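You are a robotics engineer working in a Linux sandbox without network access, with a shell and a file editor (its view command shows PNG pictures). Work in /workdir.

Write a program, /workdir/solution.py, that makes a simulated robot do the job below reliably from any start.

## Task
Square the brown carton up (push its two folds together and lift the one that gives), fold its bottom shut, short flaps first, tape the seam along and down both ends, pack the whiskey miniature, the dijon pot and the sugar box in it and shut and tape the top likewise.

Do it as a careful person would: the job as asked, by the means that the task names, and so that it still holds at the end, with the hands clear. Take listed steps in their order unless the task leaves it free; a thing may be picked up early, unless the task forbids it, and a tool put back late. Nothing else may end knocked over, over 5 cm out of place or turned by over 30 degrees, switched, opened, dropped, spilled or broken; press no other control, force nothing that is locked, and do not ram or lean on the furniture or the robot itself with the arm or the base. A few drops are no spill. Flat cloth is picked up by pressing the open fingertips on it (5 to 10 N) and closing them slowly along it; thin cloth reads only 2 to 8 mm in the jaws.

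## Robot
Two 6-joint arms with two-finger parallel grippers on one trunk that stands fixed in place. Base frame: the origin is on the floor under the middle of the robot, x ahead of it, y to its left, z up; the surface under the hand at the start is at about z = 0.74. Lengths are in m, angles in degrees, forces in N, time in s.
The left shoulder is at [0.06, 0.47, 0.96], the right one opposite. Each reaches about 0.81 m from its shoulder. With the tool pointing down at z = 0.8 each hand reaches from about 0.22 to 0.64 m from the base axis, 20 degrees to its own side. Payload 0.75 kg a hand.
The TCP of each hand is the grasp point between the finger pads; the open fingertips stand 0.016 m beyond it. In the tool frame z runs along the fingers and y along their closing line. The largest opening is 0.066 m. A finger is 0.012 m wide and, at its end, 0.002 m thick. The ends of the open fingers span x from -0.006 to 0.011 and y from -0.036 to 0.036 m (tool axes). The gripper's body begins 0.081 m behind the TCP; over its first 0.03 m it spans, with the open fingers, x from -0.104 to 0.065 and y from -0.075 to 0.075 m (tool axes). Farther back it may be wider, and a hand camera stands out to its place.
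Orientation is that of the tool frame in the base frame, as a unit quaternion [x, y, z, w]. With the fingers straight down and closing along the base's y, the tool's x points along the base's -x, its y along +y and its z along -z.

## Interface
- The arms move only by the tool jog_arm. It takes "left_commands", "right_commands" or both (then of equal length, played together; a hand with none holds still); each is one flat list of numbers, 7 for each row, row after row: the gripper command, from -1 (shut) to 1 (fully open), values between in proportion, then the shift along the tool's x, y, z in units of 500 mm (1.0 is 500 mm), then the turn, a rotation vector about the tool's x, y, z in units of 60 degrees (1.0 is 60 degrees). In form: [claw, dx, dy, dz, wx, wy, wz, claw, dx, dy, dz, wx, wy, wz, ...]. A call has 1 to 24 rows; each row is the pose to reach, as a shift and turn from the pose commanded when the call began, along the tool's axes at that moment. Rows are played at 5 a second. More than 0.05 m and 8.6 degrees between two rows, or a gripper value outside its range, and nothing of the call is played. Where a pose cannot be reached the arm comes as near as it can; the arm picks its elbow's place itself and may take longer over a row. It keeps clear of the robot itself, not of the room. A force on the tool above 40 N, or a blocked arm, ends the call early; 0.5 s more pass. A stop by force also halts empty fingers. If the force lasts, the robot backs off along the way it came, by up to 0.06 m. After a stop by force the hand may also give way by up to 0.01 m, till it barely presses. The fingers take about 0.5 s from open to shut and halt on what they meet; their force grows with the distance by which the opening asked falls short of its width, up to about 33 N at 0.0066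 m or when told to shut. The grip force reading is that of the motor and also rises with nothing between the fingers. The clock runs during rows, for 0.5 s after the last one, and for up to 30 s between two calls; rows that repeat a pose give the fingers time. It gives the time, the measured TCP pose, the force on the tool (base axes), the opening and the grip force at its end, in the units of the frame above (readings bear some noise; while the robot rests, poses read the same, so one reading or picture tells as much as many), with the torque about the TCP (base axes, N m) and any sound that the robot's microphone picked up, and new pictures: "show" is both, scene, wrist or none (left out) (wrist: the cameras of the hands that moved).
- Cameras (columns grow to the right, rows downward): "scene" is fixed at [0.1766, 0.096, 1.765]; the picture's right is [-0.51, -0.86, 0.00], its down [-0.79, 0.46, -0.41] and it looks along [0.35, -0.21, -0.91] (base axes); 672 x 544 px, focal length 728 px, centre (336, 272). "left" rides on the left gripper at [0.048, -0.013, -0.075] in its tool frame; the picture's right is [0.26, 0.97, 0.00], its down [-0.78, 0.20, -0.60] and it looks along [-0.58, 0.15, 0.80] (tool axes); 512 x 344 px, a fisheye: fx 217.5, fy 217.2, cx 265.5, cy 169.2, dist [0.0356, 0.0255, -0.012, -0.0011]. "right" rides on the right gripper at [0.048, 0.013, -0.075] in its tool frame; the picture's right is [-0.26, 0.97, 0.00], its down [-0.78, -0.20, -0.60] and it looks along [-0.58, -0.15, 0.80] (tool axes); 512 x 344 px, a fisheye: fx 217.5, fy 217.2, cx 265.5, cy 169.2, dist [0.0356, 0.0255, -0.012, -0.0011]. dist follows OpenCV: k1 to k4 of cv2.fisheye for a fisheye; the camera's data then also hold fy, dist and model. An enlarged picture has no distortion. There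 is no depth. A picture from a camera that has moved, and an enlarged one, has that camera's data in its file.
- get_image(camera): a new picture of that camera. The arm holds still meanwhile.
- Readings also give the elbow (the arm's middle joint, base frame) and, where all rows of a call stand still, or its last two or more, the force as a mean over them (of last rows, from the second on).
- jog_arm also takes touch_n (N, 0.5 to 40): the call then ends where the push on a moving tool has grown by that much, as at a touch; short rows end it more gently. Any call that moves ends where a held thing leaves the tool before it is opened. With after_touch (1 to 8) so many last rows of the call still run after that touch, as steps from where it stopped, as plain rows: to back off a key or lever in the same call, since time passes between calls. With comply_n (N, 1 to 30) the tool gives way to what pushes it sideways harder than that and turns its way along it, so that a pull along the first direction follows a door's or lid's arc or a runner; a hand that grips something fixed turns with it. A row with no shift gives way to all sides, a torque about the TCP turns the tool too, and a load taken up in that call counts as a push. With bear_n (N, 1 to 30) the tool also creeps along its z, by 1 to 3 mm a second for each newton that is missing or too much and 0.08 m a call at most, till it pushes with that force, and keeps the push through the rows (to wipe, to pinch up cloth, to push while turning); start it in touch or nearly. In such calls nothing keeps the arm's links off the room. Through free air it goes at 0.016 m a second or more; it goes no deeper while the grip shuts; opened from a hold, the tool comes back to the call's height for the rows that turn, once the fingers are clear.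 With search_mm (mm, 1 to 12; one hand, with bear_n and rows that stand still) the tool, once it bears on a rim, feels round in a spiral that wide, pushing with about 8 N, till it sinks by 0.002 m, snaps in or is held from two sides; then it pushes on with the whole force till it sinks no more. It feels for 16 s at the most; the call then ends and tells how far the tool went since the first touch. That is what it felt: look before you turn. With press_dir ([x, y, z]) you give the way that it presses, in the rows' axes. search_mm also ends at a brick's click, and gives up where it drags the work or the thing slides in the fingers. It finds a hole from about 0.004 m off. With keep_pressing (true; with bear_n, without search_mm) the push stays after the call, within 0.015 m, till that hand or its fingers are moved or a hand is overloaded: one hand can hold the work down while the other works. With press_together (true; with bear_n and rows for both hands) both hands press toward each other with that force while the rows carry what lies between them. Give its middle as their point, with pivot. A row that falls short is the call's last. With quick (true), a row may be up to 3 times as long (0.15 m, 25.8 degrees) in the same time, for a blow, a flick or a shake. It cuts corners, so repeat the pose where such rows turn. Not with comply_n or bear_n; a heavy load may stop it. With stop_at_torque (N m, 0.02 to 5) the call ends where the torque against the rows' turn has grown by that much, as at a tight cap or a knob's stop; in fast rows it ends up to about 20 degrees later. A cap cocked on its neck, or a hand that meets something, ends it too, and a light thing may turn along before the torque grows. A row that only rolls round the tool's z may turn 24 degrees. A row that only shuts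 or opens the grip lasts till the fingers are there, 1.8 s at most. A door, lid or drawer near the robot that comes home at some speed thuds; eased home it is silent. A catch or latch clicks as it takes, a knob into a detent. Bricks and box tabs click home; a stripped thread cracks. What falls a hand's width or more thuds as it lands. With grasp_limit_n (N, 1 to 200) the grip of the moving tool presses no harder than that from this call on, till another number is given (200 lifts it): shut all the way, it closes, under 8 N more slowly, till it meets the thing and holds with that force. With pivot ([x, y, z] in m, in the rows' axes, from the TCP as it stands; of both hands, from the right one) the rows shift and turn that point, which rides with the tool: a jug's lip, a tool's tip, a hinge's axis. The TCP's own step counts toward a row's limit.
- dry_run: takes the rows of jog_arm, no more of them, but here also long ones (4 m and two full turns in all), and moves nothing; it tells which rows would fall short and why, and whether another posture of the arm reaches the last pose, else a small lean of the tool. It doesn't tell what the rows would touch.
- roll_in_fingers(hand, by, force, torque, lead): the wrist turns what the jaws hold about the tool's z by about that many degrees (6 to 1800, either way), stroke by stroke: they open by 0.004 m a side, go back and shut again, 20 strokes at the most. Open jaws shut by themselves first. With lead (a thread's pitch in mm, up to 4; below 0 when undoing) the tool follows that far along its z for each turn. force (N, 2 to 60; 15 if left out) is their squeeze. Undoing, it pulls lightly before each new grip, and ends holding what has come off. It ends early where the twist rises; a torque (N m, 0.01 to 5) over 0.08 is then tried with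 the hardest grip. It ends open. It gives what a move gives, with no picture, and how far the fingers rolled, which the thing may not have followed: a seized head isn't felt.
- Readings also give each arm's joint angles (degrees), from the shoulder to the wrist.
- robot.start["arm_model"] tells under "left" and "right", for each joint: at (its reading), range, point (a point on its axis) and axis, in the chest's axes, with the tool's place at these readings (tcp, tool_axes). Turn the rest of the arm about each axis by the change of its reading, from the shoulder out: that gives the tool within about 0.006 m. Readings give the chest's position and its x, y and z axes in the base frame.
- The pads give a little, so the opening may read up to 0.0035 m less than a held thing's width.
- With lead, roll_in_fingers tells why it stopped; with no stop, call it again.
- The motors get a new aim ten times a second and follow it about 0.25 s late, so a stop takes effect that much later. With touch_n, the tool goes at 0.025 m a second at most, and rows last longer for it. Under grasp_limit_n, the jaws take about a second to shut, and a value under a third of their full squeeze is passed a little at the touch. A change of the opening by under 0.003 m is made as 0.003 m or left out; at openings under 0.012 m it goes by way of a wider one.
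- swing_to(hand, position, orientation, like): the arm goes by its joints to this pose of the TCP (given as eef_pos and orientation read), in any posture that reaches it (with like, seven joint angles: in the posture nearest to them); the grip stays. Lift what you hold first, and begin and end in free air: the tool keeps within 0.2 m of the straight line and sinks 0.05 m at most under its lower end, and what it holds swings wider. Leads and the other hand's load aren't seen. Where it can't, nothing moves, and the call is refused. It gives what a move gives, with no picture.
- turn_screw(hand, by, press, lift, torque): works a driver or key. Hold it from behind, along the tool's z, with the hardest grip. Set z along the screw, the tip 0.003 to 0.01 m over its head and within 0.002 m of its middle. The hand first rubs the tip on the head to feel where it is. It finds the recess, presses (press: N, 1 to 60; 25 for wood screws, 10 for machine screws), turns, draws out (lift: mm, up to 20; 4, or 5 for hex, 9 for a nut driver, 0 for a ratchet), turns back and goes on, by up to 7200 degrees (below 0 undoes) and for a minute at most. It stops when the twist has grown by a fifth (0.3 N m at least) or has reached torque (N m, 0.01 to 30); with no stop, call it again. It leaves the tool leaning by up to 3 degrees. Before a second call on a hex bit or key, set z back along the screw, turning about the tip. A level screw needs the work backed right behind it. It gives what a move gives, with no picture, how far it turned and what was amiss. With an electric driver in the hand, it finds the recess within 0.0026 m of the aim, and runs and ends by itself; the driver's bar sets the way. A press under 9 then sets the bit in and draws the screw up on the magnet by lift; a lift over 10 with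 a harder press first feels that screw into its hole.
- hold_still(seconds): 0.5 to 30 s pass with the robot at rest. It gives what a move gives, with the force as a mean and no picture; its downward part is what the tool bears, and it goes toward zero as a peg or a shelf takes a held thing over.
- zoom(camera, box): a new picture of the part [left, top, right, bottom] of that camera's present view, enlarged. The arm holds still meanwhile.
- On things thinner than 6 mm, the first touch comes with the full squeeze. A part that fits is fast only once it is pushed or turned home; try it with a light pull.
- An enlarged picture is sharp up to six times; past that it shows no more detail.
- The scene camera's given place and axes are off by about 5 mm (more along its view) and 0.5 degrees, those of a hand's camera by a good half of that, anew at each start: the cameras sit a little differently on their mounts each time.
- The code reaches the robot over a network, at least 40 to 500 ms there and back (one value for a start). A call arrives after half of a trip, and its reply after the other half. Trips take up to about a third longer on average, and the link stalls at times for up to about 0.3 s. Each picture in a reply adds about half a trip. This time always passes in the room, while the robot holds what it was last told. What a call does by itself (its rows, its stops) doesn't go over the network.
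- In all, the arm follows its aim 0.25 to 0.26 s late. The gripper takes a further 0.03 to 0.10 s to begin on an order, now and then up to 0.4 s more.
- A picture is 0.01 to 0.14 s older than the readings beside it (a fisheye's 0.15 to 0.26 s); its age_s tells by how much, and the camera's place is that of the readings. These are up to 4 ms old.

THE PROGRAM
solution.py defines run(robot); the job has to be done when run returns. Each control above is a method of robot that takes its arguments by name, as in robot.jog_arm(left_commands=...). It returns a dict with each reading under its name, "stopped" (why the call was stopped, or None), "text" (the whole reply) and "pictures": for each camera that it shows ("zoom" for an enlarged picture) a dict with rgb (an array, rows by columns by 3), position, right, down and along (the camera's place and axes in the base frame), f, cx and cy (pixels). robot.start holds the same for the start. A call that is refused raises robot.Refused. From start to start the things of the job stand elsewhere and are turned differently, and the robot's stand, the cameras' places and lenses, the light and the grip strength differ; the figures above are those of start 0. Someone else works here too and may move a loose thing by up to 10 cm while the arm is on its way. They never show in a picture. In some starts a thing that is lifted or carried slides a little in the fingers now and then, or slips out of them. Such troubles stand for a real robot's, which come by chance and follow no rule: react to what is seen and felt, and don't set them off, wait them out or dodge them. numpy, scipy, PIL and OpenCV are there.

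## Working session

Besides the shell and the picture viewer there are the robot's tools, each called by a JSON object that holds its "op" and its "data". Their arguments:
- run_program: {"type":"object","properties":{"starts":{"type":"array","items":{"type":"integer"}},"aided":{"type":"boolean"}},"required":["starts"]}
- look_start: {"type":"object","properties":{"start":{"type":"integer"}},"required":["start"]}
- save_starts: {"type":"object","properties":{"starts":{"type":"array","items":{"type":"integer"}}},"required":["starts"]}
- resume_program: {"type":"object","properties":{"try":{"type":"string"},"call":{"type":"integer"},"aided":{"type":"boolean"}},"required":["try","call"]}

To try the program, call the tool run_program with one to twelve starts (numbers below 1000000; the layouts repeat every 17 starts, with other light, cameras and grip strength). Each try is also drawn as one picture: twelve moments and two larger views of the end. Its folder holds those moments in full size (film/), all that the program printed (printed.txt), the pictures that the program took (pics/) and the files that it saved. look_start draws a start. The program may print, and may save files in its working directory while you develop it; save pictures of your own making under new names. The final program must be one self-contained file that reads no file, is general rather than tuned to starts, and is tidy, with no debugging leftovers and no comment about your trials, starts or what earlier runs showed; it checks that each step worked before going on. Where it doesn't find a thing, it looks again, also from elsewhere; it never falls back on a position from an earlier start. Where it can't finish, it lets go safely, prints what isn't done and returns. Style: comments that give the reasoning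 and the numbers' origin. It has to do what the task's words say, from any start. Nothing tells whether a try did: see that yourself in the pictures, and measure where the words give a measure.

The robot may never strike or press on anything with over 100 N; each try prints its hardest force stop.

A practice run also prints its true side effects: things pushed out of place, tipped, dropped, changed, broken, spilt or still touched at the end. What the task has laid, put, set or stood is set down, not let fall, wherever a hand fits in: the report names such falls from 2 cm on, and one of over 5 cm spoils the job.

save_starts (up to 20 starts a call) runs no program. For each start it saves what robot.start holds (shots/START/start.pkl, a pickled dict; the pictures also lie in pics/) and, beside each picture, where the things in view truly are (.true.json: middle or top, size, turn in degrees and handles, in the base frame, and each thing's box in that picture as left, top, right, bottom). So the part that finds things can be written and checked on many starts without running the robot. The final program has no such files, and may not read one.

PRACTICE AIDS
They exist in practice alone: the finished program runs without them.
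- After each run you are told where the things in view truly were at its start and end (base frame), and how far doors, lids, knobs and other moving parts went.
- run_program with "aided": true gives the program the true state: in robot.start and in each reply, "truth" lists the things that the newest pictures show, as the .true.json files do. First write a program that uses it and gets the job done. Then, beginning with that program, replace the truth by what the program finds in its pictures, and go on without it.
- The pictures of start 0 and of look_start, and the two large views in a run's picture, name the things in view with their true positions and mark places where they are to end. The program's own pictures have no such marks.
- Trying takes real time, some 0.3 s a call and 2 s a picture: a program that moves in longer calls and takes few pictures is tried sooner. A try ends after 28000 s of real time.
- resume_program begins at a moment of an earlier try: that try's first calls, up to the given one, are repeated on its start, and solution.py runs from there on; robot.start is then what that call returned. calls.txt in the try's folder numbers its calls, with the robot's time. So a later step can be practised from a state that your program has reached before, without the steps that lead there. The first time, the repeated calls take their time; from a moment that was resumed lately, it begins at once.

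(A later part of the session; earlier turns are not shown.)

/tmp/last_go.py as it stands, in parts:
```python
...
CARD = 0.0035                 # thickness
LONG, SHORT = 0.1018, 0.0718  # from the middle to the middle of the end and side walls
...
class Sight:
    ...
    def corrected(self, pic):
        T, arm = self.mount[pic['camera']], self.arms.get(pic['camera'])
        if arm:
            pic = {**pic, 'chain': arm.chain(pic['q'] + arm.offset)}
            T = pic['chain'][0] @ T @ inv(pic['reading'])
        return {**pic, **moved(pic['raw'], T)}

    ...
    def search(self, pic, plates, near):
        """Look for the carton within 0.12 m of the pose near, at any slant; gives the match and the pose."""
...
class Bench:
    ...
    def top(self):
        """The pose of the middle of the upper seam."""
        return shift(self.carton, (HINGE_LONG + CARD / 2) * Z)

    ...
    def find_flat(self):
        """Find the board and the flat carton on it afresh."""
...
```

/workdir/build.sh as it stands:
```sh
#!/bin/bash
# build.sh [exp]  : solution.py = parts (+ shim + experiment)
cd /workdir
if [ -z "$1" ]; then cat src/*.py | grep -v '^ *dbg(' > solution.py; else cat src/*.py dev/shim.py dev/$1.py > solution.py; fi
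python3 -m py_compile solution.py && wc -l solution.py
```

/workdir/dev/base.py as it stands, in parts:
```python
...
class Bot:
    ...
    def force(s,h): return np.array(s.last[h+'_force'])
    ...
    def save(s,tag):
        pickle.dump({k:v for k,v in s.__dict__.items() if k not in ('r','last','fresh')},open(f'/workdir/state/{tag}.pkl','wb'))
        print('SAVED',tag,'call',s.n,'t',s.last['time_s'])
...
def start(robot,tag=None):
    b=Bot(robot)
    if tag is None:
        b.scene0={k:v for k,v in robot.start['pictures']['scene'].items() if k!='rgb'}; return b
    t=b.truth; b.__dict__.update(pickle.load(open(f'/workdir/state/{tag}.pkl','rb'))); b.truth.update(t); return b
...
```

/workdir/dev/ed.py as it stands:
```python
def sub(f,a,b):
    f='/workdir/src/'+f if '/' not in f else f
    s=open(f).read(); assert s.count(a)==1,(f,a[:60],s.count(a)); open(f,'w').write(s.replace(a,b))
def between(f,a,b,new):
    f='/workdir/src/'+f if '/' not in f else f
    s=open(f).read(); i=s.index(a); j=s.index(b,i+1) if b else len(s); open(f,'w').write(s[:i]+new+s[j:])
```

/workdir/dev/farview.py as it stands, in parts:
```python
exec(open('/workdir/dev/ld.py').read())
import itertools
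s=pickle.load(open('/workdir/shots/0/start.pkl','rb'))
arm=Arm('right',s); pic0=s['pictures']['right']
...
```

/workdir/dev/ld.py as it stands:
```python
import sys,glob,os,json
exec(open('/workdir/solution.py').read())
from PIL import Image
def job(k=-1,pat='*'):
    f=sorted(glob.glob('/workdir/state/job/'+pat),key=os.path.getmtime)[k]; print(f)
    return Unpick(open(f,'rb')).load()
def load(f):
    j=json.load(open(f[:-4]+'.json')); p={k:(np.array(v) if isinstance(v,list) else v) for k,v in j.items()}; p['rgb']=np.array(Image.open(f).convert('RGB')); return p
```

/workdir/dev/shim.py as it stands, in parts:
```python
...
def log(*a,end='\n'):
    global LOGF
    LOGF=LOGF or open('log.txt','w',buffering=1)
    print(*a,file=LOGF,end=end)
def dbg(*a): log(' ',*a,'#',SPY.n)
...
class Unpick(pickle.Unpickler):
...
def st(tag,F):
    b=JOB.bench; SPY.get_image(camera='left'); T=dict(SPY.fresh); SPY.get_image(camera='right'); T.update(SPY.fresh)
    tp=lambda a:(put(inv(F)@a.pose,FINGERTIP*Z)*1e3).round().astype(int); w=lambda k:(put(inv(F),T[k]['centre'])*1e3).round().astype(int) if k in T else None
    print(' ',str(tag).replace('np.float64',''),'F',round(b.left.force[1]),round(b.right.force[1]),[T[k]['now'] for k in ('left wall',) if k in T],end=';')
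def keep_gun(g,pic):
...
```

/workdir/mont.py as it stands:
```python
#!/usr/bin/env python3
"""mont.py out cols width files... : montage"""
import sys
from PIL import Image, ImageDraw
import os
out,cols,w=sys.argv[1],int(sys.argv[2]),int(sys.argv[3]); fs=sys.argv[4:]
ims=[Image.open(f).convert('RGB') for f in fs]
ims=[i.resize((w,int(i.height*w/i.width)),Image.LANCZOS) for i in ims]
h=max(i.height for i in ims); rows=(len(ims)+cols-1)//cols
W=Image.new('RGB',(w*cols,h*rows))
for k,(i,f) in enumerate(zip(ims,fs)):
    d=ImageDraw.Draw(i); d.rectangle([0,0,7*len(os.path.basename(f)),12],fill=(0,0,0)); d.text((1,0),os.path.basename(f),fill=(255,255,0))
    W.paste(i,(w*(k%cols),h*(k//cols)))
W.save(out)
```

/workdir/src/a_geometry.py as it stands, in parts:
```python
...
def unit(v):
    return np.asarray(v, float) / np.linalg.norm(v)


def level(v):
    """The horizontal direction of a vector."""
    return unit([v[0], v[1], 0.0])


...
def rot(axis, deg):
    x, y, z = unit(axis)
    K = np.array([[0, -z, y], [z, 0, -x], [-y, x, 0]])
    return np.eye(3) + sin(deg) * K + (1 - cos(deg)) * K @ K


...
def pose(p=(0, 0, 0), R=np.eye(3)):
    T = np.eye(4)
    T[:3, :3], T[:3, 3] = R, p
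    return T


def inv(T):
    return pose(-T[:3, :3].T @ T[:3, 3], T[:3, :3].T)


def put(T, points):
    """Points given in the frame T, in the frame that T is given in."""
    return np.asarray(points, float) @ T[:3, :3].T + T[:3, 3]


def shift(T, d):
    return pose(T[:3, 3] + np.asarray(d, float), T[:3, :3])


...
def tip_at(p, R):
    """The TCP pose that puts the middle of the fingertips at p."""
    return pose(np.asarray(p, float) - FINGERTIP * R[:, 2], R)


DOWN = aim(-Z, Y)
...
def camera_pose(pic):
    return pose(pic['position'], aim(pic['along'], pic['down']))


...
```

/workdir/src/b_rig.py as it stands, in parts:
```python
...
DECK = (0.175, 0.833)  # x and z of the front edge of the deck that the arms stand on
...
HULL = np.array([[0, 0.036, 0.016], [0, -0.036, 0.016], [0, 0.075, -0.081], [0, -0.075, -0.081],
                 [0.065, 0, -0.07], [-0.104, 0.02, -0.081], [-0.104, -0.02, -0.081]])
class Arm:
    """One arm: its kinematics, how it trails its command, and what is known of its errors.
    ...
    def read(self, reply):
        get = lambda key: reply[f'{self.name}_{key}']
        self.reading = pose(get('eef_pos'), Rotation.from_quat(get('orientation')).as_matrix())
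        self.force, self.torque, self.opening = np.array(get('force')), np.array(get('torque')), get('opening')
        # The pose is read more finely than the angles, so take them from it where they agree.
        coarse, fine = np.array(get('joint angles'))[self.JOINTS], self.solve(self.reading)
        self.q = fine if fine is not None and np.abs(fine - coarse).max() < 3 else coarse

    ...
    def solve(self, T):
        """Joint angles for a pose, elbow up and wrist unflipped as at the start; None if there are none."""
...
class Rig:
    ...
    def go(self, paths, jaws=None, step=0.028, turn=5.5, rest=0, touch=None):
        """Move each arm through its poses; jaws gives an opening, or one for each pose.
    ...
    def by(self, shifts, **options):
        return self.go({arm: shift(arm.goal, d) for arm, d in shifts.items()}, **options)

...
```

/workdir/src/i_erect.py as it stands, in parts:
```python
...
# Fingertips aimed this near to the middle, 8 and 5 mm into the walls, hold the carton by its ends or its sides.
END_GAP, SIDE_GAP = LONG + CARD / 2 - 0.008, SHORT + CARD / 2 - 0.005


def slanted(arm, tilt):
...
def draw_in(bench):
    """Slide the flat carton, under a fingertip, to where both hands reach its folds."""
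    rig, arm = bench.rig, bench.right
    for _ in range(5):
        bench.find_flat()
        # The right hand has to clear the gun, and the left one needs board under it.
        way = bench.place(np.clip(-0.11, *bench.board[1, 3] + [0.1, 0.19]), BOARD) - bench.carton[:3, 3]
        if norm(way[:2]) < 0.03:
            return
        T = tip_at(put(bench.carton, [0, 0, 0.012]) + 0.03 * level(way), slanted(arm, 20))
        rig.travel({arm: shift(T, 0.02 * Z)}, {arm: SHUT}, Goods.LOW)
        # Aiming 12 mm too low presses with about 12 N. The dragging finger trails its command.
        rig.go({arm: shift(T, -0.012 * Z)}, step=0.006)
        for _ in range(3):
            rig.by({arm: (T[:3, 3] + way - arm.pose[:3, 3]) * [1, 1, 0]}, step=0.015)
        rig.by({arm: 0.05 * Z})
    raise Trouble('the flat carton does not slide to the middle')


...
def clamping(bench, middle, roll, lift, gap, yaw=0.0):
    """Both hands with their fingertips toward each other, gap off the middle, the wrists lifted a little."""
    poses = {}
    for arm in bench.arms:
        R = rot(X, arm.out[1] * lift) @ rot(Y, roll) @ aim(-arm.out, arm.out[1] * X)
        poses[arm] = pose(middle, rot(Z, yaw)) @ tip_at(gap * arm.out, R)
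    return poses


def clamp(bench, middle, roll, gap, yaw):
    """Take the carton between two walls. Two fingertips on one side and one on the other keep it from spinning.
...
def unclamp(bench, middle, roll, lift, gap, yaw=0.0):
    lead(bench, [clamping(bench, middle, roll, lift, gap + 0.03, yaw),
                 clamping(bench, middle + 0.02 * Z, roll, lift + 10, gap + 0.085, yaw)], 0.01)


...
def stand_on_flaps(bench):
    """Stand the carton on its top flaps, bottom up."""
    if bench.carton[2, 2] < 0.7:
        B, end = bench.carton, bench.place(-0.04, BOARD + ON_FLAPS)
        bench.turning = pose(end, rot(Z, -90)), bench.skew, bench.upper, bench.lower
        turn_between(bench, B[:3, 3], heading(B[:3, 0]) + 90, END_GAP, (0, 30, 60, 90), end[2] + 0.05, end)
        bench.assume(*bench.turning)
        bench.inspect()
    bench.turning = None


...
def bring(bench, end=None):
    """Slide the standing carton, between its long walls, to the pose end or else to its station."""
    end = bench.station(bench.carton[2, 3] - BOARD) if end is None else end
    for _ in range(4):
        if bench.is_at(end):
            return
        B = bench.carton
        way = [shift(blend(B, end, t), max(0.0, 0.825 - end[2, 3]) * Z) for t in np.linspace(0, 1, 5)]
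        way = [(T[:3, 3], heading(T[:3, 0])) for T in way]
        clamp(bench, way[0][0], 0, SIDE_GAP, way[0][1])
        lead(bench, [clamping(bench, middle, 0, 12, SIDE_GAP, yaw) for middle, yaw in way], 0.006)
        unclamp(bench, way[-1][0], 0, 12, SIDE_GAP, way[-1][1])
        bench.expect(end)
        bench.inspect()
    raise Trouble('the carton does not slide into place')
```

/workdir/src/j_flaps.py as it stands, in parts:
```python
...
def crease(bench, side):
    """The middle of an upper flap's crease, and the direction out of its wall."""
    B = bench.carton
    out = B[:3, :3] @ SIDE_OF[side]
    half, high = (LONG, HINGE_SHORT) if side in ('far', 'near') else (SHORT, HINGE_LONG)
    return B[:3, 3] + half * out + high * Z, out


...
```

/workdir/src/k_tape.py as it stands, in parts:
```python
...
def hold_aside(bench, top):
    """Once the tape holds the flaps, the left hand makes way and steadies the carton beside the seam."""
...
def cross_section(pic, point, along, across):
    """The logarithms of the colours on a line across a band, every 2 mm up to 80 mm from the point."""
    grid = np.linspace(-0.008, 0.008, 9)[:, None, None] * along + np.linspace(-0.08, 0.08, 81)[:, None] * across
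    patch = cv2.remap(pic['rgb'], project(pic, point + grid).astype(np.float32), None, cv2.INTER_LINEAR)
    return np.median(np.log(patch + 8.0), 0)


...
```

```bash
cd /workdir && python3 - <<'E'
import sys; sys.path.insert(0,'dev')
from ed import *
between('src/k_tape.py','def hold_aside(bench, top):','def lay_strip','''def hold_aside(bench, top):
    """Once the tape holds the flaps, the left hand makes way and steadies the carton beside the seam.

    It leans away from the gun, on the narrow sides of its fingers: their backs could catch in the crease.
    """
    def at(w):
        return top @ tip_at([0.02, 0.052, w], rot(Z, -90) @ rot(Y, -54) @ DOWN)

    rig, left = bench.rig, bench.left
    rig.by({left: 0.04 * Z}, step=0.008)
    rig.go({left: [shift(left.goal, 0.1 * Y + 0.02 * Z), shift(at(0.05), 0.04 * Y), at(0.03)]})
    rig.go({left: at(-0.017)}, step=0.006)


''')
E
./build.sh go; cat > dev/clampmap.py <<'E'
exec(open('/workdir/dev/ld.py').read())
s=pickle.load(open('/workdir/shots/16/start.pkl','rb'))
class B: pass
b=B(); b.arms=[Arm('left',s),Arm('right',s)]; b.left,b.right=b.arms
def why(arm,T):
    lo,hi=arm.low,arm.high; arm.low,arm.high=lo-999,hi+999; q=arm.solve(T); arm.low,arm.high=lo,hi
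    if q is None: return 'far',-99
    m=np.minimum(q-lo,hi-q); return int(m.argmin()),round(min(m.min(),q[4]))
for y in (-0.13,-0.09,-0.05):
  for x in (0.335,0.355,0.38,0.41,0.44):
    row=[]
    for yaw in range(-25,26,5):
        mid=np.array([x,y,0.8255]); worst=(None,999)
        for up,lift,gap in ((0.03,25,END_GAP+0.085),(0,12,END_GAP+0.026),(0,12,END_GAP),(0.03,10,END_GAP)):
            for arm,T in clamping(b,mid+up*Z,0,lift,gap,yaw).items():
                j,m=why(arm,T); hull=put(T,HULL)
                if ((hull[:,0]<DECK[0]+0.01)&(hull[:,2]<DECK[1]+0.02)).any(): j,m='D',-50
                if m<worst[1]: worst=(f'{arm.name[0]}{j}',m)
        row.append(f'{worst[0]}:{worst[1]:<4}')
    print(x,y,' '.join(row))
E
python3 dev/clampmap.py; sed -n '178,196p' runs/115_start16/calls.txt | tr '\n' ';'; ls runs/115_start16/pics | grep scene.png | sed -n 5,12p
```

```text
2365 solution.py
0.335 -0.13 rD:-50  r5:-2   r5:-5   r5:-4   r5:0    r5:5    r5:9    l5:7    l5:2    l5:-2   lD:-50 
0.355 -0.13 r5:-2   r5:-5   r5:-5   r5:-2   r5:3    r5:8    r5:13   l5:9    l5:4    l5:0    l5:-4  
0.38 -0.13 r5:-5   r5:-5   r5:-3   r5:2    r5:7    r5:12   l5:17   l5:12   l5:7    l5:2    l5:-2  
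0.41 -0.13 r5:-4   r5:-2   r5:3    r5:7    r5:12   r5:17   r5:21   l5:16   l5:10   l5:5    l5:0   
0.44 -0.13 lfar:-99  l1:-2   l1:5    l1:10   l1:13   l1:17   l1:19   l5:20   l5:14   l5:8    l5:3   
0.335 -0.09 rD:-50  r5:-4   r5:-4   r5:-5   r5:0    r5:5    l5:9    l5:5    l5:1    l5:-2   lD:-50 
0.355 -0.09 r5:-4   r5:-4   r5:-4   r5:-1   r5:4    r5:9    l5:12   l5:7    l5:3    l5:0    l5:-3  
0.38 -0.09 r5:-4   r5:-4   r5:-2   r5:3    r5:8    r5:13   l5:15   l5:10   l5:5    l5:1    l5:-2  
0.41 -0.09 r5:-5   r5:-1   r5:3    r5:8    r5:13   r5:18   l5:19   l5:14   l5:9    l5:4    l5:0   
0.44 -0.09 l1:-4   r5:3    r5:8    r5:13   l1:17   l1:19   l1:22   l5:18   l5:13   l5:8    l5:3   
0.335 -0.05 rD:-50  r5:-4   r5:-4   r5:-3   r5:2    r5:7    l5:7    l5:3    l5:0    l5:-3   lD:-50 
0.355 -0.05 r5:-5   r5:-4   r5:-4   r5:0    r5:5    r5:10   l5:10   l5:5    l5:2    l5:-1   l5:-3  
0.38 -0.05 r5:-4   r5:-4   r5:0    r5:4    r5:9    r5:14   l5:13   l5:8    l5:4    l5:1    l5:-2  
0.41 -0.05 r5:-3   r5:0    r5:4    r5:9    r5:14   r5:18   l5:17   l5:12   l5:8    l5:3    l5:0   
0.44 -0.05 r5:0    r5:4    r5:8    r5:13   r5:18   l1:22   l5:22   l5:17   l5:11   l5:7    l5:2   
178 296.6 s jog_arm;179 299.8 s jog_arm;180 300.8 s jog_arm;181 301.8 s jog_arm;182 302.7 s jog_arm;183 303.7 s jog_arm;184 304.0 s get_image;185 306.3 s jog_arm;186 310.5 s jog_arm;187 312.1 s jog_arm;188 313.1 s jog_arm;189 314.1 s jog_arm;190 315.1 s jog_arm;191 317.1 s jog_arm;192 318.3 s jog_arm;193 319.9 s jog_arm;194 321.9 s jog_arm;195 323.9 s jog_arm;196 328.0 s jog_arm;102_scene.png
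215_scene.png
235_scene.png
255_scene.png
264_scene.png
303_scene.png
309_scene.png
327_scene.png
```

```bash
cd /workdir && python3 - <<'E'
s=open('/workdir/dev/clampmap.py').read()
s=s[:s.index('for y in')]+'''
def table(roll,z,gap0,ys,xs,stages):
  low=9
  for y in ys:
   for x in xs:
    row=[]
    for yaw in range(-30,31,5):
        mid=np.array([x,y,z]); worst=(None,999)
        for up,lift,gap in stages:
            for arm,T in clamping(b,mid+up*Z,roll,lift,gap0+gap,yaw).items():
                j,m=why(arm,T); hull=put(T,HULL); low=min(low,hull[:,2].min())
                if ((hull[:,0]<DECK[0]+0.01)&(hull[:,2]<DECK[1]+0.02)).any(): j,m='D',-50
                if m<worst[1]: worst=(f'{arm.name[0]}{j}'[:2],m)
        row.append(f'{worst[0]}:{worst[1]:<4}')
    print(x,y,''.join(row))
  print('low',low)
st=((0.03,25,0.085),(0,12,0.026),(0,12,0),(0.03,10,0))
print('stand'); table(20,0.8255,END_GAP,(-0.13,-0.06),(0.335,0.38,0.43),st)
print('bring'); table(20,0.825,SIDE_GAP,(-0.1,0.0,0.08),(0.335,0.38,0.43),st)
print('turn'); table(180,0.853,SIDE_GAP,(-0.06,),(0.36,0.43),st)
print('end'); table(110,0.873,END_GAP,(-0.06,),(0.36,0.43),((0,0,0),(0.02,10,0.085)))
'''
open('/workdir/dev/clampmap.py','w').write(s)
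E
python3 dev/clampmap.py; python3 mont.py v/a.png 2 500 runs/115_start16/pics/215_scene.png runs/115_start16/pics/235_scene.png
```

```text
stand
0.335 -0.13 rD:-50 r5:1   r5:4   r5:9   r5:14  r5:20  r5:25  l1:27  l5:27  l3:16  l3:5   l3:-4  lD:-50 
0.38 -0.13 l1:-3  l1:4   l1:9   l1:13  l1:17  l1:20  l1:22  l1:24  l1:25  l3:24  l3:13  l3:2   l3:-1  
0.43 -0.13 lf:-99 l1:-10 l1:0   l1:6   l1:11  l1:15  l1:18  l1:20  l1:22  r1:20  r1:16  l3:10  l3:-1  
0.335 -0.06 rD:-50 r5:10  r5:11  r5:13  r5:17  r5:21  r5:26  l5:28  l5:23  l5:20  l3:11  l3:0   lD:-50 
0.38 -0.06 l1:6   l1:11  l1:15  r5:19  l1:22  l1:24  l1:26  l1:28  r1:26  l5:24  l3:19  l3:8   l3:-3  
0.43 -0.06 l1:-7  l1:3   l1:8   l1:13  l1:16  l1:20  l1:22  l1:24  r1:22  r1:19  r1:15  r1:10  r1:5   
low 0.7836351300511425
bring
0.335 -0.1 l1:9   r5:9   r5:10  r5:13  r5:17  r5:21  l1:25  l1:27  l5:27  l3:18  l3:7   l3:-3  l3:4   
0.38 -0.1 l1:1   l1:7   l1:11  l1:15  l1:18  l1:20  l1:22  l1:24  l1:25  r1:25  l3:15  l3:4   l3:-4  
0.43 -0.1 lf:-99 l1:-4  l1:3   l1:8   l1:12  l1:15  l1:18  l1:20  l1:22  r1:20  r1:16  r1:12  l3:2   
0.335 0.0 r3:-4  r3:6   r5:17  r5:19  r5:22  r5:26  l5:30  l5:26  l5:22  l5:19  l5:17  l3:6   l3:-4  
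0.38 0.0 r3:4   r3:14  l1:18  l1:21  l1:24  l1:26  l1:28  r1:26  r1:24  r1:21  r1:18  l3:14  l3:4   
0.43 0.0 l1:2   l1:8   l1:12  l1:16  l1:19  l1:22  l1:24  r1:22  r1:19  r1:16  r1:12  r1:8   r1:2   
0.335 0.08 r3:2   r3:-2  r3:9   r3:19  r5:26  r1:28  l5:26  l5:22  l5:18  l5:14  l5:12  l5:11  l3:7   
0.38 0.08 r3:-5  r3:6   r3:16  l1:24  l1:27  r1:25  r1:24  r1:22  r1:19  r1:16  r1:13  r1:9   r1:4   
0.43 0.08 r3:4   l1:12  l1:16  l1:19  l1:22  r1:21  r1:19  r1:17  r1:14  r1:10  r1:5   r1:-1  r1:-11 
low 0.7831351300511424
turn
0.36 -0.06 r3:9   l1:17  l1:21  l1:24  l1:26  l1:29  l1:31  l1:32  r1:32  l3:26  l3:16  l3:5   l3:-4  
0.43 -0.06 l1:-2  l1:6   l1:11  l1:15  l1:19  l1:22  l1:25  l1:27  r1:26  r1:23  r1:19  r1:15  l3:6   
low 0.7714400835330069
end
0.36 -0.06 l1:10  l1:14  l1:18  l1:21  l1:24  l1:26  l1:28  l1:30  r1:29  l3:25  l3:15  l3:4   l3:-4  
0.43 -0.06 l1:-6  l1:3   l1:9   l1:13  l1:17  l1:20  l1:23  l1:25  r1:22  r1:19  r1:15  r1:11  l3:5   
low 0.8025230534410569
```

View /workdir/v/a.png

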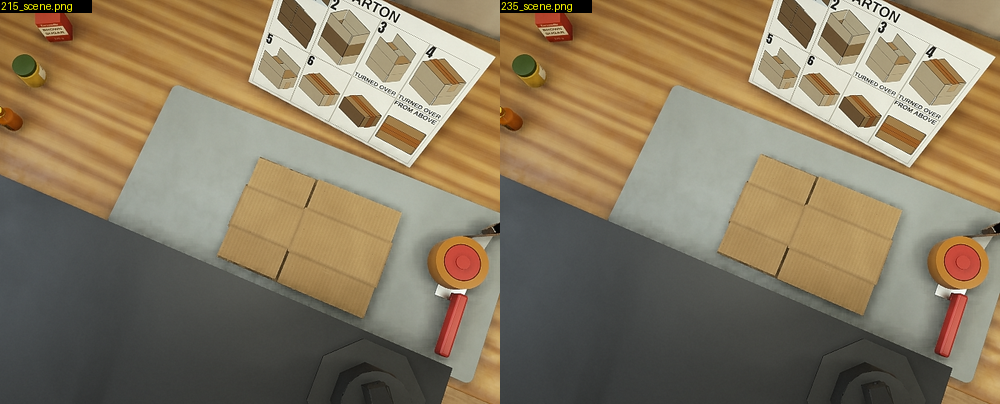

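```bash
cd /workdir && python3 - <<'E'
import sys; sys.path.insert(0,'dev')
from ed import *
sub('src/i_erect.py','''    for _ in range(5):
        bench.find_flat()
''','''    for attempt in range(5):
        bench.find_flat()
''')
sub('src/i_erect.py','''        # Aiming 12 mm too low presses with about 12 N. The dragging finger trails its command.
        rig.go({arm: shift(T, -0.012 * Z)}, step=0.006)
        for _ in range(3):
            rig.by({arm: (T[:3, 3] + way - arm.pose[:3, 3]) * [1, 1, 0]}, step=0.015)
''','''        # Aiming 11 mm too low presses with about 11 N. Away from the shoulder, friction digs the tip in and doubles that.
        outward = max(0.0, level(way) @ level(T[:3, 3] - arm.shoulder))
        rig.go({arm: shift(T, -(0.011 - 0.006 * outward + 0.001 * attempt) * Z)}, step=0.006)
        dbg('press', round(outward, 1), arm.force.round())
        for _ in range(3):  # the dragging finger trails its command
            rig.by({arm: (T[:3, 3] + way - arm.pose[:3, 3]) * [1, 1, 0]}, step=0.015)
            dbg('drag', arm.force.round(), ((arm.pose - arm.goal)[:3, 3] * 1e3).round())
''')
sub('src/i_erect.py','''END_GAP, SIDE_GAP = LONG + CARD / 2 - 0.008, SHORT + CARD / 2 - 0.005
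''','''END_GAP, SIDE_GAP = LONG + CARD / 2 - 0.008, SHORT + CARD / 2 - 0.005
ROLL, ASKEW = 20, 20  # hands rolled by the first have joint travel left for a carton that is turned by the second
''')
sub('src/i_erect.py','''    poses = {}
    for arm in bench.arms:
        R = rot(X''','''    poses, yaw = {}, np.clip(yaw, -ASKEW, ASKEW)
    for arm in bench.arms:
        R = rot(X''')
sub('src/i_erect.py',"END_GAP, (0, 30, 60, 90), end[2] + 0.05, end)","END_GAP, ROLL + np.arange(0, 91, 30),\n                     end[2] + 0.05, end)")
sub('src/i_erect.py',"clamp(bench, way[0][0], 0, SIDE_GAP, way[0][1])","clamp(bench, way[0][0], ROLL, SIDE_GAP, way[0][1])")
sub('src/i_erect.py',"clamping(bench, middle, 0, 12, SIDE_GAP, yaw)","clamping(bench, middle, ROLL, 12, SIDE_GAP, yaw)")
sub('src/i_erect.py',"unclamp(bench, way[-1][0], 0, 12,","unclamp(bench, way[-1][0], ROLL, 12,")
E
grep -n "ROLL\b" src/*.py | head; for s in 11 12 13 14 15; do echo "== $s"; grep -a "stop\]\|TROUBLE" runs/115_start$s/log.txt | cut -c1-150; done;  sed -n '/^D10/,/^D11/p' runs/115_start12/log.txt | sed -E 's/np.float64//g; s/ (back|front|left|right)[BW]=-?[0-9]+//g' | cut -c1-200; for s in 11 12 13 15; do grep -a "^  t \|pry\|settle" runs/115_start$s/log.txt | sed -E 's/#.*//; s/ +t / /' | tr -d '\n'; echo; done
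```

```text
src/i_erect.py:12:ROLL, ASKEW = 20, 20  # hands rolled by the first have joint travel left for a carton that is turned by the second
src/i_erect.py:208:        turn_between(bench, B[:3, 3], heading(B[:3, 0]) + 90, END_GAP, ROLL + np.arange(0, 91, 30),
src/i_erect.py:236:        clamp(bench, way[0][0], ROLL, SIDE_GAP, way[0][1])
src/i_erect.py:237:        lead(bench, [clamping(bench, middle, ROLL, 12, SIDE_GAP, yaw) for middle, yaw in way], 0.006)
src/i_erect.py:238:        unclamp(bench, way[-1][0], ROLL, 12, SIDE_GAP, way[-1][1])
== 11
== 12
== 13
== 14
  [stop] 129 stopped in row 5 (left hand): the held thing left the tool; the commanded pose is now the measured one
  TROUBLE the carton is not to be seen as it should be     ('taping the top', lambda: tape_seam(bench, self.gun)),
  TROUBLE the carton is not to be seen as it should be recent call last):
  [stop] 916 stopped in row 3 (left hand): the force on the tool passed its limit at 40 N (the readings are from after the stop); the
  TROUBLE stopped in row 3 (left hand): the force on the tool passed its limit at 40 N (the readings are from after the stop); the commanded pose is n
  [stop] 918 stopped in row 6 (left hand): the force on the tool passed its limit at 40 N (the readings are from after the stop); the
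  [stop] 920 stopped in row 4 (left hand): the force on the tool passed its limit at 40 N (the readings are from after the stop); the
== 15
  [stop] 134 stopped in row 8 (left hand): the held thing left the tool; the commanded pose is now the measured one
D10#672 t=1055
  inspect l0.71 r0.82 s0.75 skew -3 [0, -45, -54, -54] # 694 true [ 0.422 -0.064  0.804] yaw -3.1 err [-3. -2.  3.] -0.1 backT=-53 frontT=-54 leftT=-0 rightT=-47
  inspect r0.70 s0.65 skew -3 [39, 108, 45, -54] # 711 true [ 0.414 -0.065  0.804] yaw -3.9 err [-5. -2.  3.] 0.4 backT=-53 frontT=-54 leftT=40 rightT=110
  inspect r0.72 s0.66 skew -3 [90, 102, 114, -54] # 730 true [ 0.414 -0.066  0.804] yaw -4.2 err [-4. -2.  2.] -0.1 backT=-53 frontT=-54 leftT=90 rightT=104
  inspect l0.70 r0.86 s0.66 skew -3 [88, 88, -54, 45] # 762 true [ 0.418 -0.075  0.804] yaw -2.5 err [-3. -1.  1.] -0.1 backT=-53 frontT=45 leftT=90 rightT=84
  inspect l0.83 r0.85 s0.77 skew -3 [88, 88, 45, 45] # 788 true [ 0.418 -0.074  0.804] yaw -0.4 err [-3. -0.  1.] -2.5 backT=44 frontT=46 leftT=90 rightT=88
D11#789 t=1247
  pry 17.0 -1.19 0.0244   settle 0.003   pry -17.0 1.07 0.0254  0.81  0.9  0.96  1.01  1.04  1.07  1.05  1.08  0.4  0.3  0.64  0.55   pry 17.0 -1.24 0.0243   settle 0.004   pry -17.0 1.09 0.0257  0.89  0.96  1.06  1.09  1.1  1.06  1.01  0.99  0.37  0.26  0.25  0.18 
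  pry 17.0 -1.19 0.0245   settle 0.005   pry -20.0 0.95 0.0259  0.9  0.99  1.04  1.07  1.09  1.09  1.06  0.98  1.12  1.07  0.7  0.5   pry 17.0 -1.27 0.0245   settle 0.006   pry -23.0 1.11 0.027  0.94  1.09  1.08  1.13  1.1  1.02  0.93  0.82  1.15  1.11  0.32  0.21 
  pry 17.0 -1.24 0.0249   settle 0.003   pry -17.0 0.91 0.0252  0.8  0.95  1.05  1.1  1.16  1.12  1.12  1.13  0.99  0.96  0.58  0.4   pry 17.0 -1.26 0.0246   settle 0.005   pry -17.0 0.96 0.0252  0.88  0.97  1.07  1.14  1.13  1.08  1.05  1.0  0.98  0.93  0.33  0.24 
  pry 17.0 -1.31 0.0246   settle 0.004   pry -17.0 0.96 0.0252  0.76  0.89  0.97  1.02  1.04  1.05  1.0  1.01  0.43  0.36  0.49  0.39   pry 17.0 -1.43 0.0246   settle 0.009   pry -17.0 0.9 0.0249  0.81  0.95  1.0  1.03  1.01  1.0  0.98  0.94  0.41  0.29  0.35  0.32 
```

```bash
cd /workdir && fs=""; for s in 11 12 13; do fs="$fs $(ls runs/115_start$s/pics/*right.png | tail -1)"; done; python3 - <<'E'
import glob,json,numpy as np
from PIL import Image
out=[]
for s in (11,12,13):
    fs=[f for f in sorted(glob.glob(f'/workdir/runs/115_start{s}/pics/*right.png')) if json.load(open(f[:-4]+'.json'))['along'][0]<-0.3 and json.load(open(f[:-4]+'.json'))['position'][0]>0.54 and json.load(open(f[:-4]+'.json'))['position'][1]>-0.25]
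    print(fs); out.append(np.vstack([np.array(Image.open(f).convert('RGB').crop((160,70,400,310)).resize((360,360))) for f in fs[-2:]]))
Image.fromarray(np.hstack(out)).save('/workdir/v/a.png')
E
```

```text
['/workdir/runs/115_start11/pics/476_right.png', '/workdir/runs/115_start11/pics/869_right.png']
['/workdir/runs/115_start12/pics/469_right.png', '/workdir/runs/115_start12/pics/912_right.png']
['/workdir/runs/115_start13/pics/458_right.png', '/workdir/runs/115_start13/pics/826_right.png']
```

View /workdir/v/a.png

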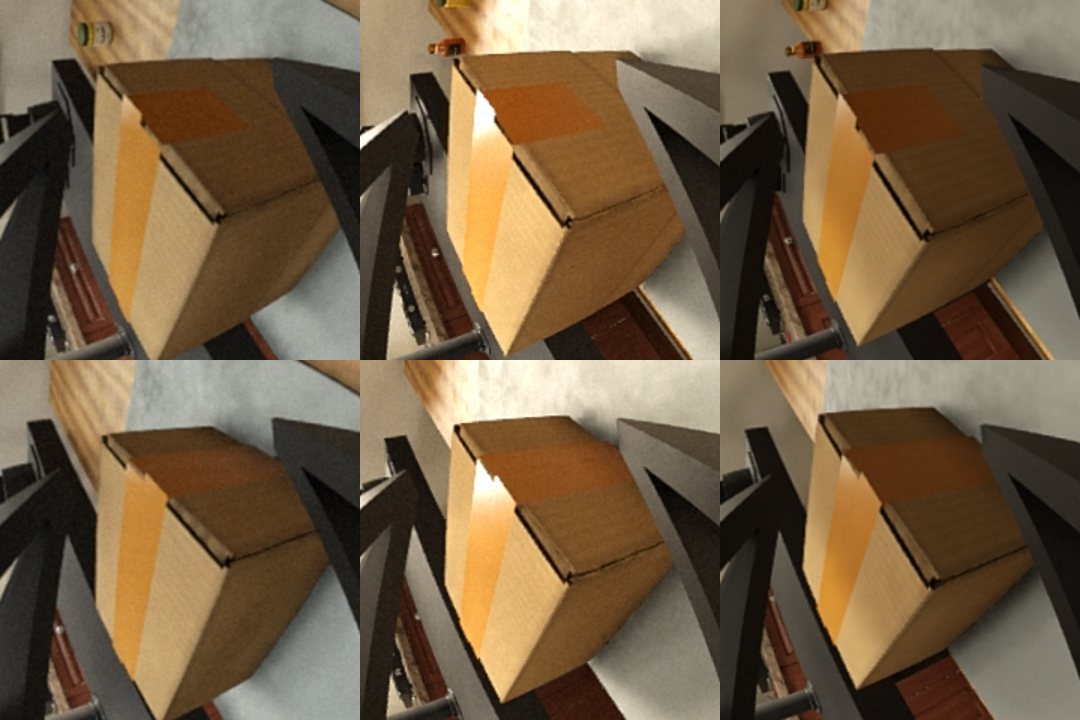

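```bash
cd /workdir && ./build.sh go >/dev/null; cat > dev/tapestat.py <<'E'
exec(open('/workdir/dev/ld.py').read())
def dbg(*a): pass
s0=pickle.load(open('/workdir/shots/0/start.pkl','rb')); a0=Arm('right',s0); p0=s0['pictures']['right']; p0={**p0,**{k:np.array(p0[k]) for k in ('position','right','down','along')}}
def contrast(profile):
    c=0
    for k in range(34,47):
        band,one,other=(np.median(profile[k+a:k+b],0) for a,b in ((-10,11),(-20,-13),(14,21)))
        way=unit(2*band-one-other+1e-9); c=max(c,min((band-one)@way,(band-other)@way))
    return c
def steps(profile):
    c=0
    for k in range(34,47):
        i1,o1,i2,o2=(profile[k+a:k+b].mean(0) for a,b in ((-10,-5),(-18,-13),(6,11),(14,19)))
        way=unit(i1-o1+i2-o2+1e-9); c=max(c,min((i1-o1)@way,(i2-o2)@way))
    return c
for run in sys.argv[1:]:
    L=open(f'/workdir/runs/{run}/log.txt').read()
    st=json.load(open(f'/workdir/runs/{run}/pics/000_right.json'))
    fs=sorted(glob.glob(f'/workdir/runs/{run}/pics/*right.png'))
    far=[i for i,f in enumerate(fs) if (lambda j:j['along'][0]<-0.3 and j['position'][0]>0.54 and j['position'][1]>-0.25)(json.load(open(f[:-4]+'.json')))]
    for d,i in zip(('D7','D12'),far[-2:]):
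        t=float(re.search(d+r'#\d+ t=(\d+)',L).group(1))
        f=max([f for f in glob.glob('/workdir/state/job/*') if abs(float(os.path.basename(f).split('_')[0])-t)<0.6],key=os.path.getmtime)
        b=Unpick(open(f,'rb')).load()[0].bench; top=b.top
        for s,g in ((-1,fs[i-1]),(1,fs[i])):
            raw=load(g); reading=camera_pose(raw)@inv(inv(a0.reading)@camera_pose(p0))
            pic=b.sight.corrected({'camera':'right','raw':raw,'q':b.right.solve(reading),'reading':reading})
            P=[cross_section(pic,put(top,[s*(LONG+CARD/2),0,w]),Z,top[:3,1]) for w in (-0.012,-0.022,-0.032,-0.042,-0.062,-0.072,-0.082)]
            print(run,d,s,np.round([contrast(p) for p in P],2),np.round([steps(p) for p in P],2))
E
python3 dev/tapestat.py 115_start11 115_start12 115_start13 115_start15
```

```text
115_start11 D7 -1 [0.42 0.36 0.32 0.27 0.02 1.44 0.  ] [0.4  0.3  0.25 0.22 0.03 1.06 0.  ]
115_start11 D7 1 [0.71 0.61 0.56 0.58 0.1  0.03 0.04] [0.7  0.63 0.6  0.56 0.07 0.03 0.05]
115_start11 D12 -1 [0.41 0.33 0.29 0.26 0.19 0.15 0.  ] [0.37 0.3  0.26 0.23 0.21 0.16 0.  ]
115_start11 D12 1 [0.27 0.22 0.19 0.18 0.18 0.17 0.32] [0.26 0.2  0.19 0.16 0.16 0.18 0.22]
115_start12 D7 -1 [1.14 1.09 1.06 1.07 0.18 0.   0.  ] [1.15 1.09 1.06 1.07 0.12 0.02 0.05]
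115_start12 D7 1 [0.7  0.65 0.54 0.47 0.32 0.02 0.04] [0.69 0.64 0.51 0.44 0.28 0.02 0.03]
115_start12 D12 -1 [1.14 1.08 1.11 1.07 0.81 0.72 0.25] [1.14 1.11 1.12 1.06 0.78 0.74 0.06]
115_start12 D12 1 [0.31 0.29 0.25 0.21 0.16 0.22 0.2 ] [0.29 0.28 0.24 0.19 0.18 0.22 0.19]
115_start13 D7 -1 [1.04 1.03 0.97 0.96 0.77 0.04 0.01] [1.03 1.01 0.99 0.97 0.65 0.03 0.01]
115_start13 D7 1 [0.66 0.48 0.43 0.36 0.23 0.02 0.05] [0.59 0.46 0.37 0.34 0.22 0.02 0.03]
115_start13 D12 -1 [0.98 0.98 0.93 0.93 0.87 0.85 0.24] [1.01 0.99 0.97 0.94 0.87 0.82 0.05]
115_start13 D12 1 [0.33 0.3  0.26 0.24 0.23 0.24 0.23] [0.37 0.29 0.26 0.24 0.21 0.23 0.22]
115_start15 D7 -1 [0.41 0.43 0.34 0.34 0.29 0.06 0.  ] [0.38 0.4  0.34 0.32 0.24 0.04 0.02]
115_start15 D7 1 [0.49 0.43 0.4  0.36 0.02 0.01 0.02] [0.47 0.41 0.38 0.35 0.03 0.02 0.02]
115_start15 D12 -1 [0.41 0.37 0.31 0.3  0.27 0.17 0.  ] [0.44 0.39 0.33 0.31 0.31 0.18 0.  ]
115_start15 D12 1 [0.35 0.35 0.32 0.32 0.23 0.2  0.17] [0.36 0.31 0.3  0.28 0.22 0.2  0.16]
```

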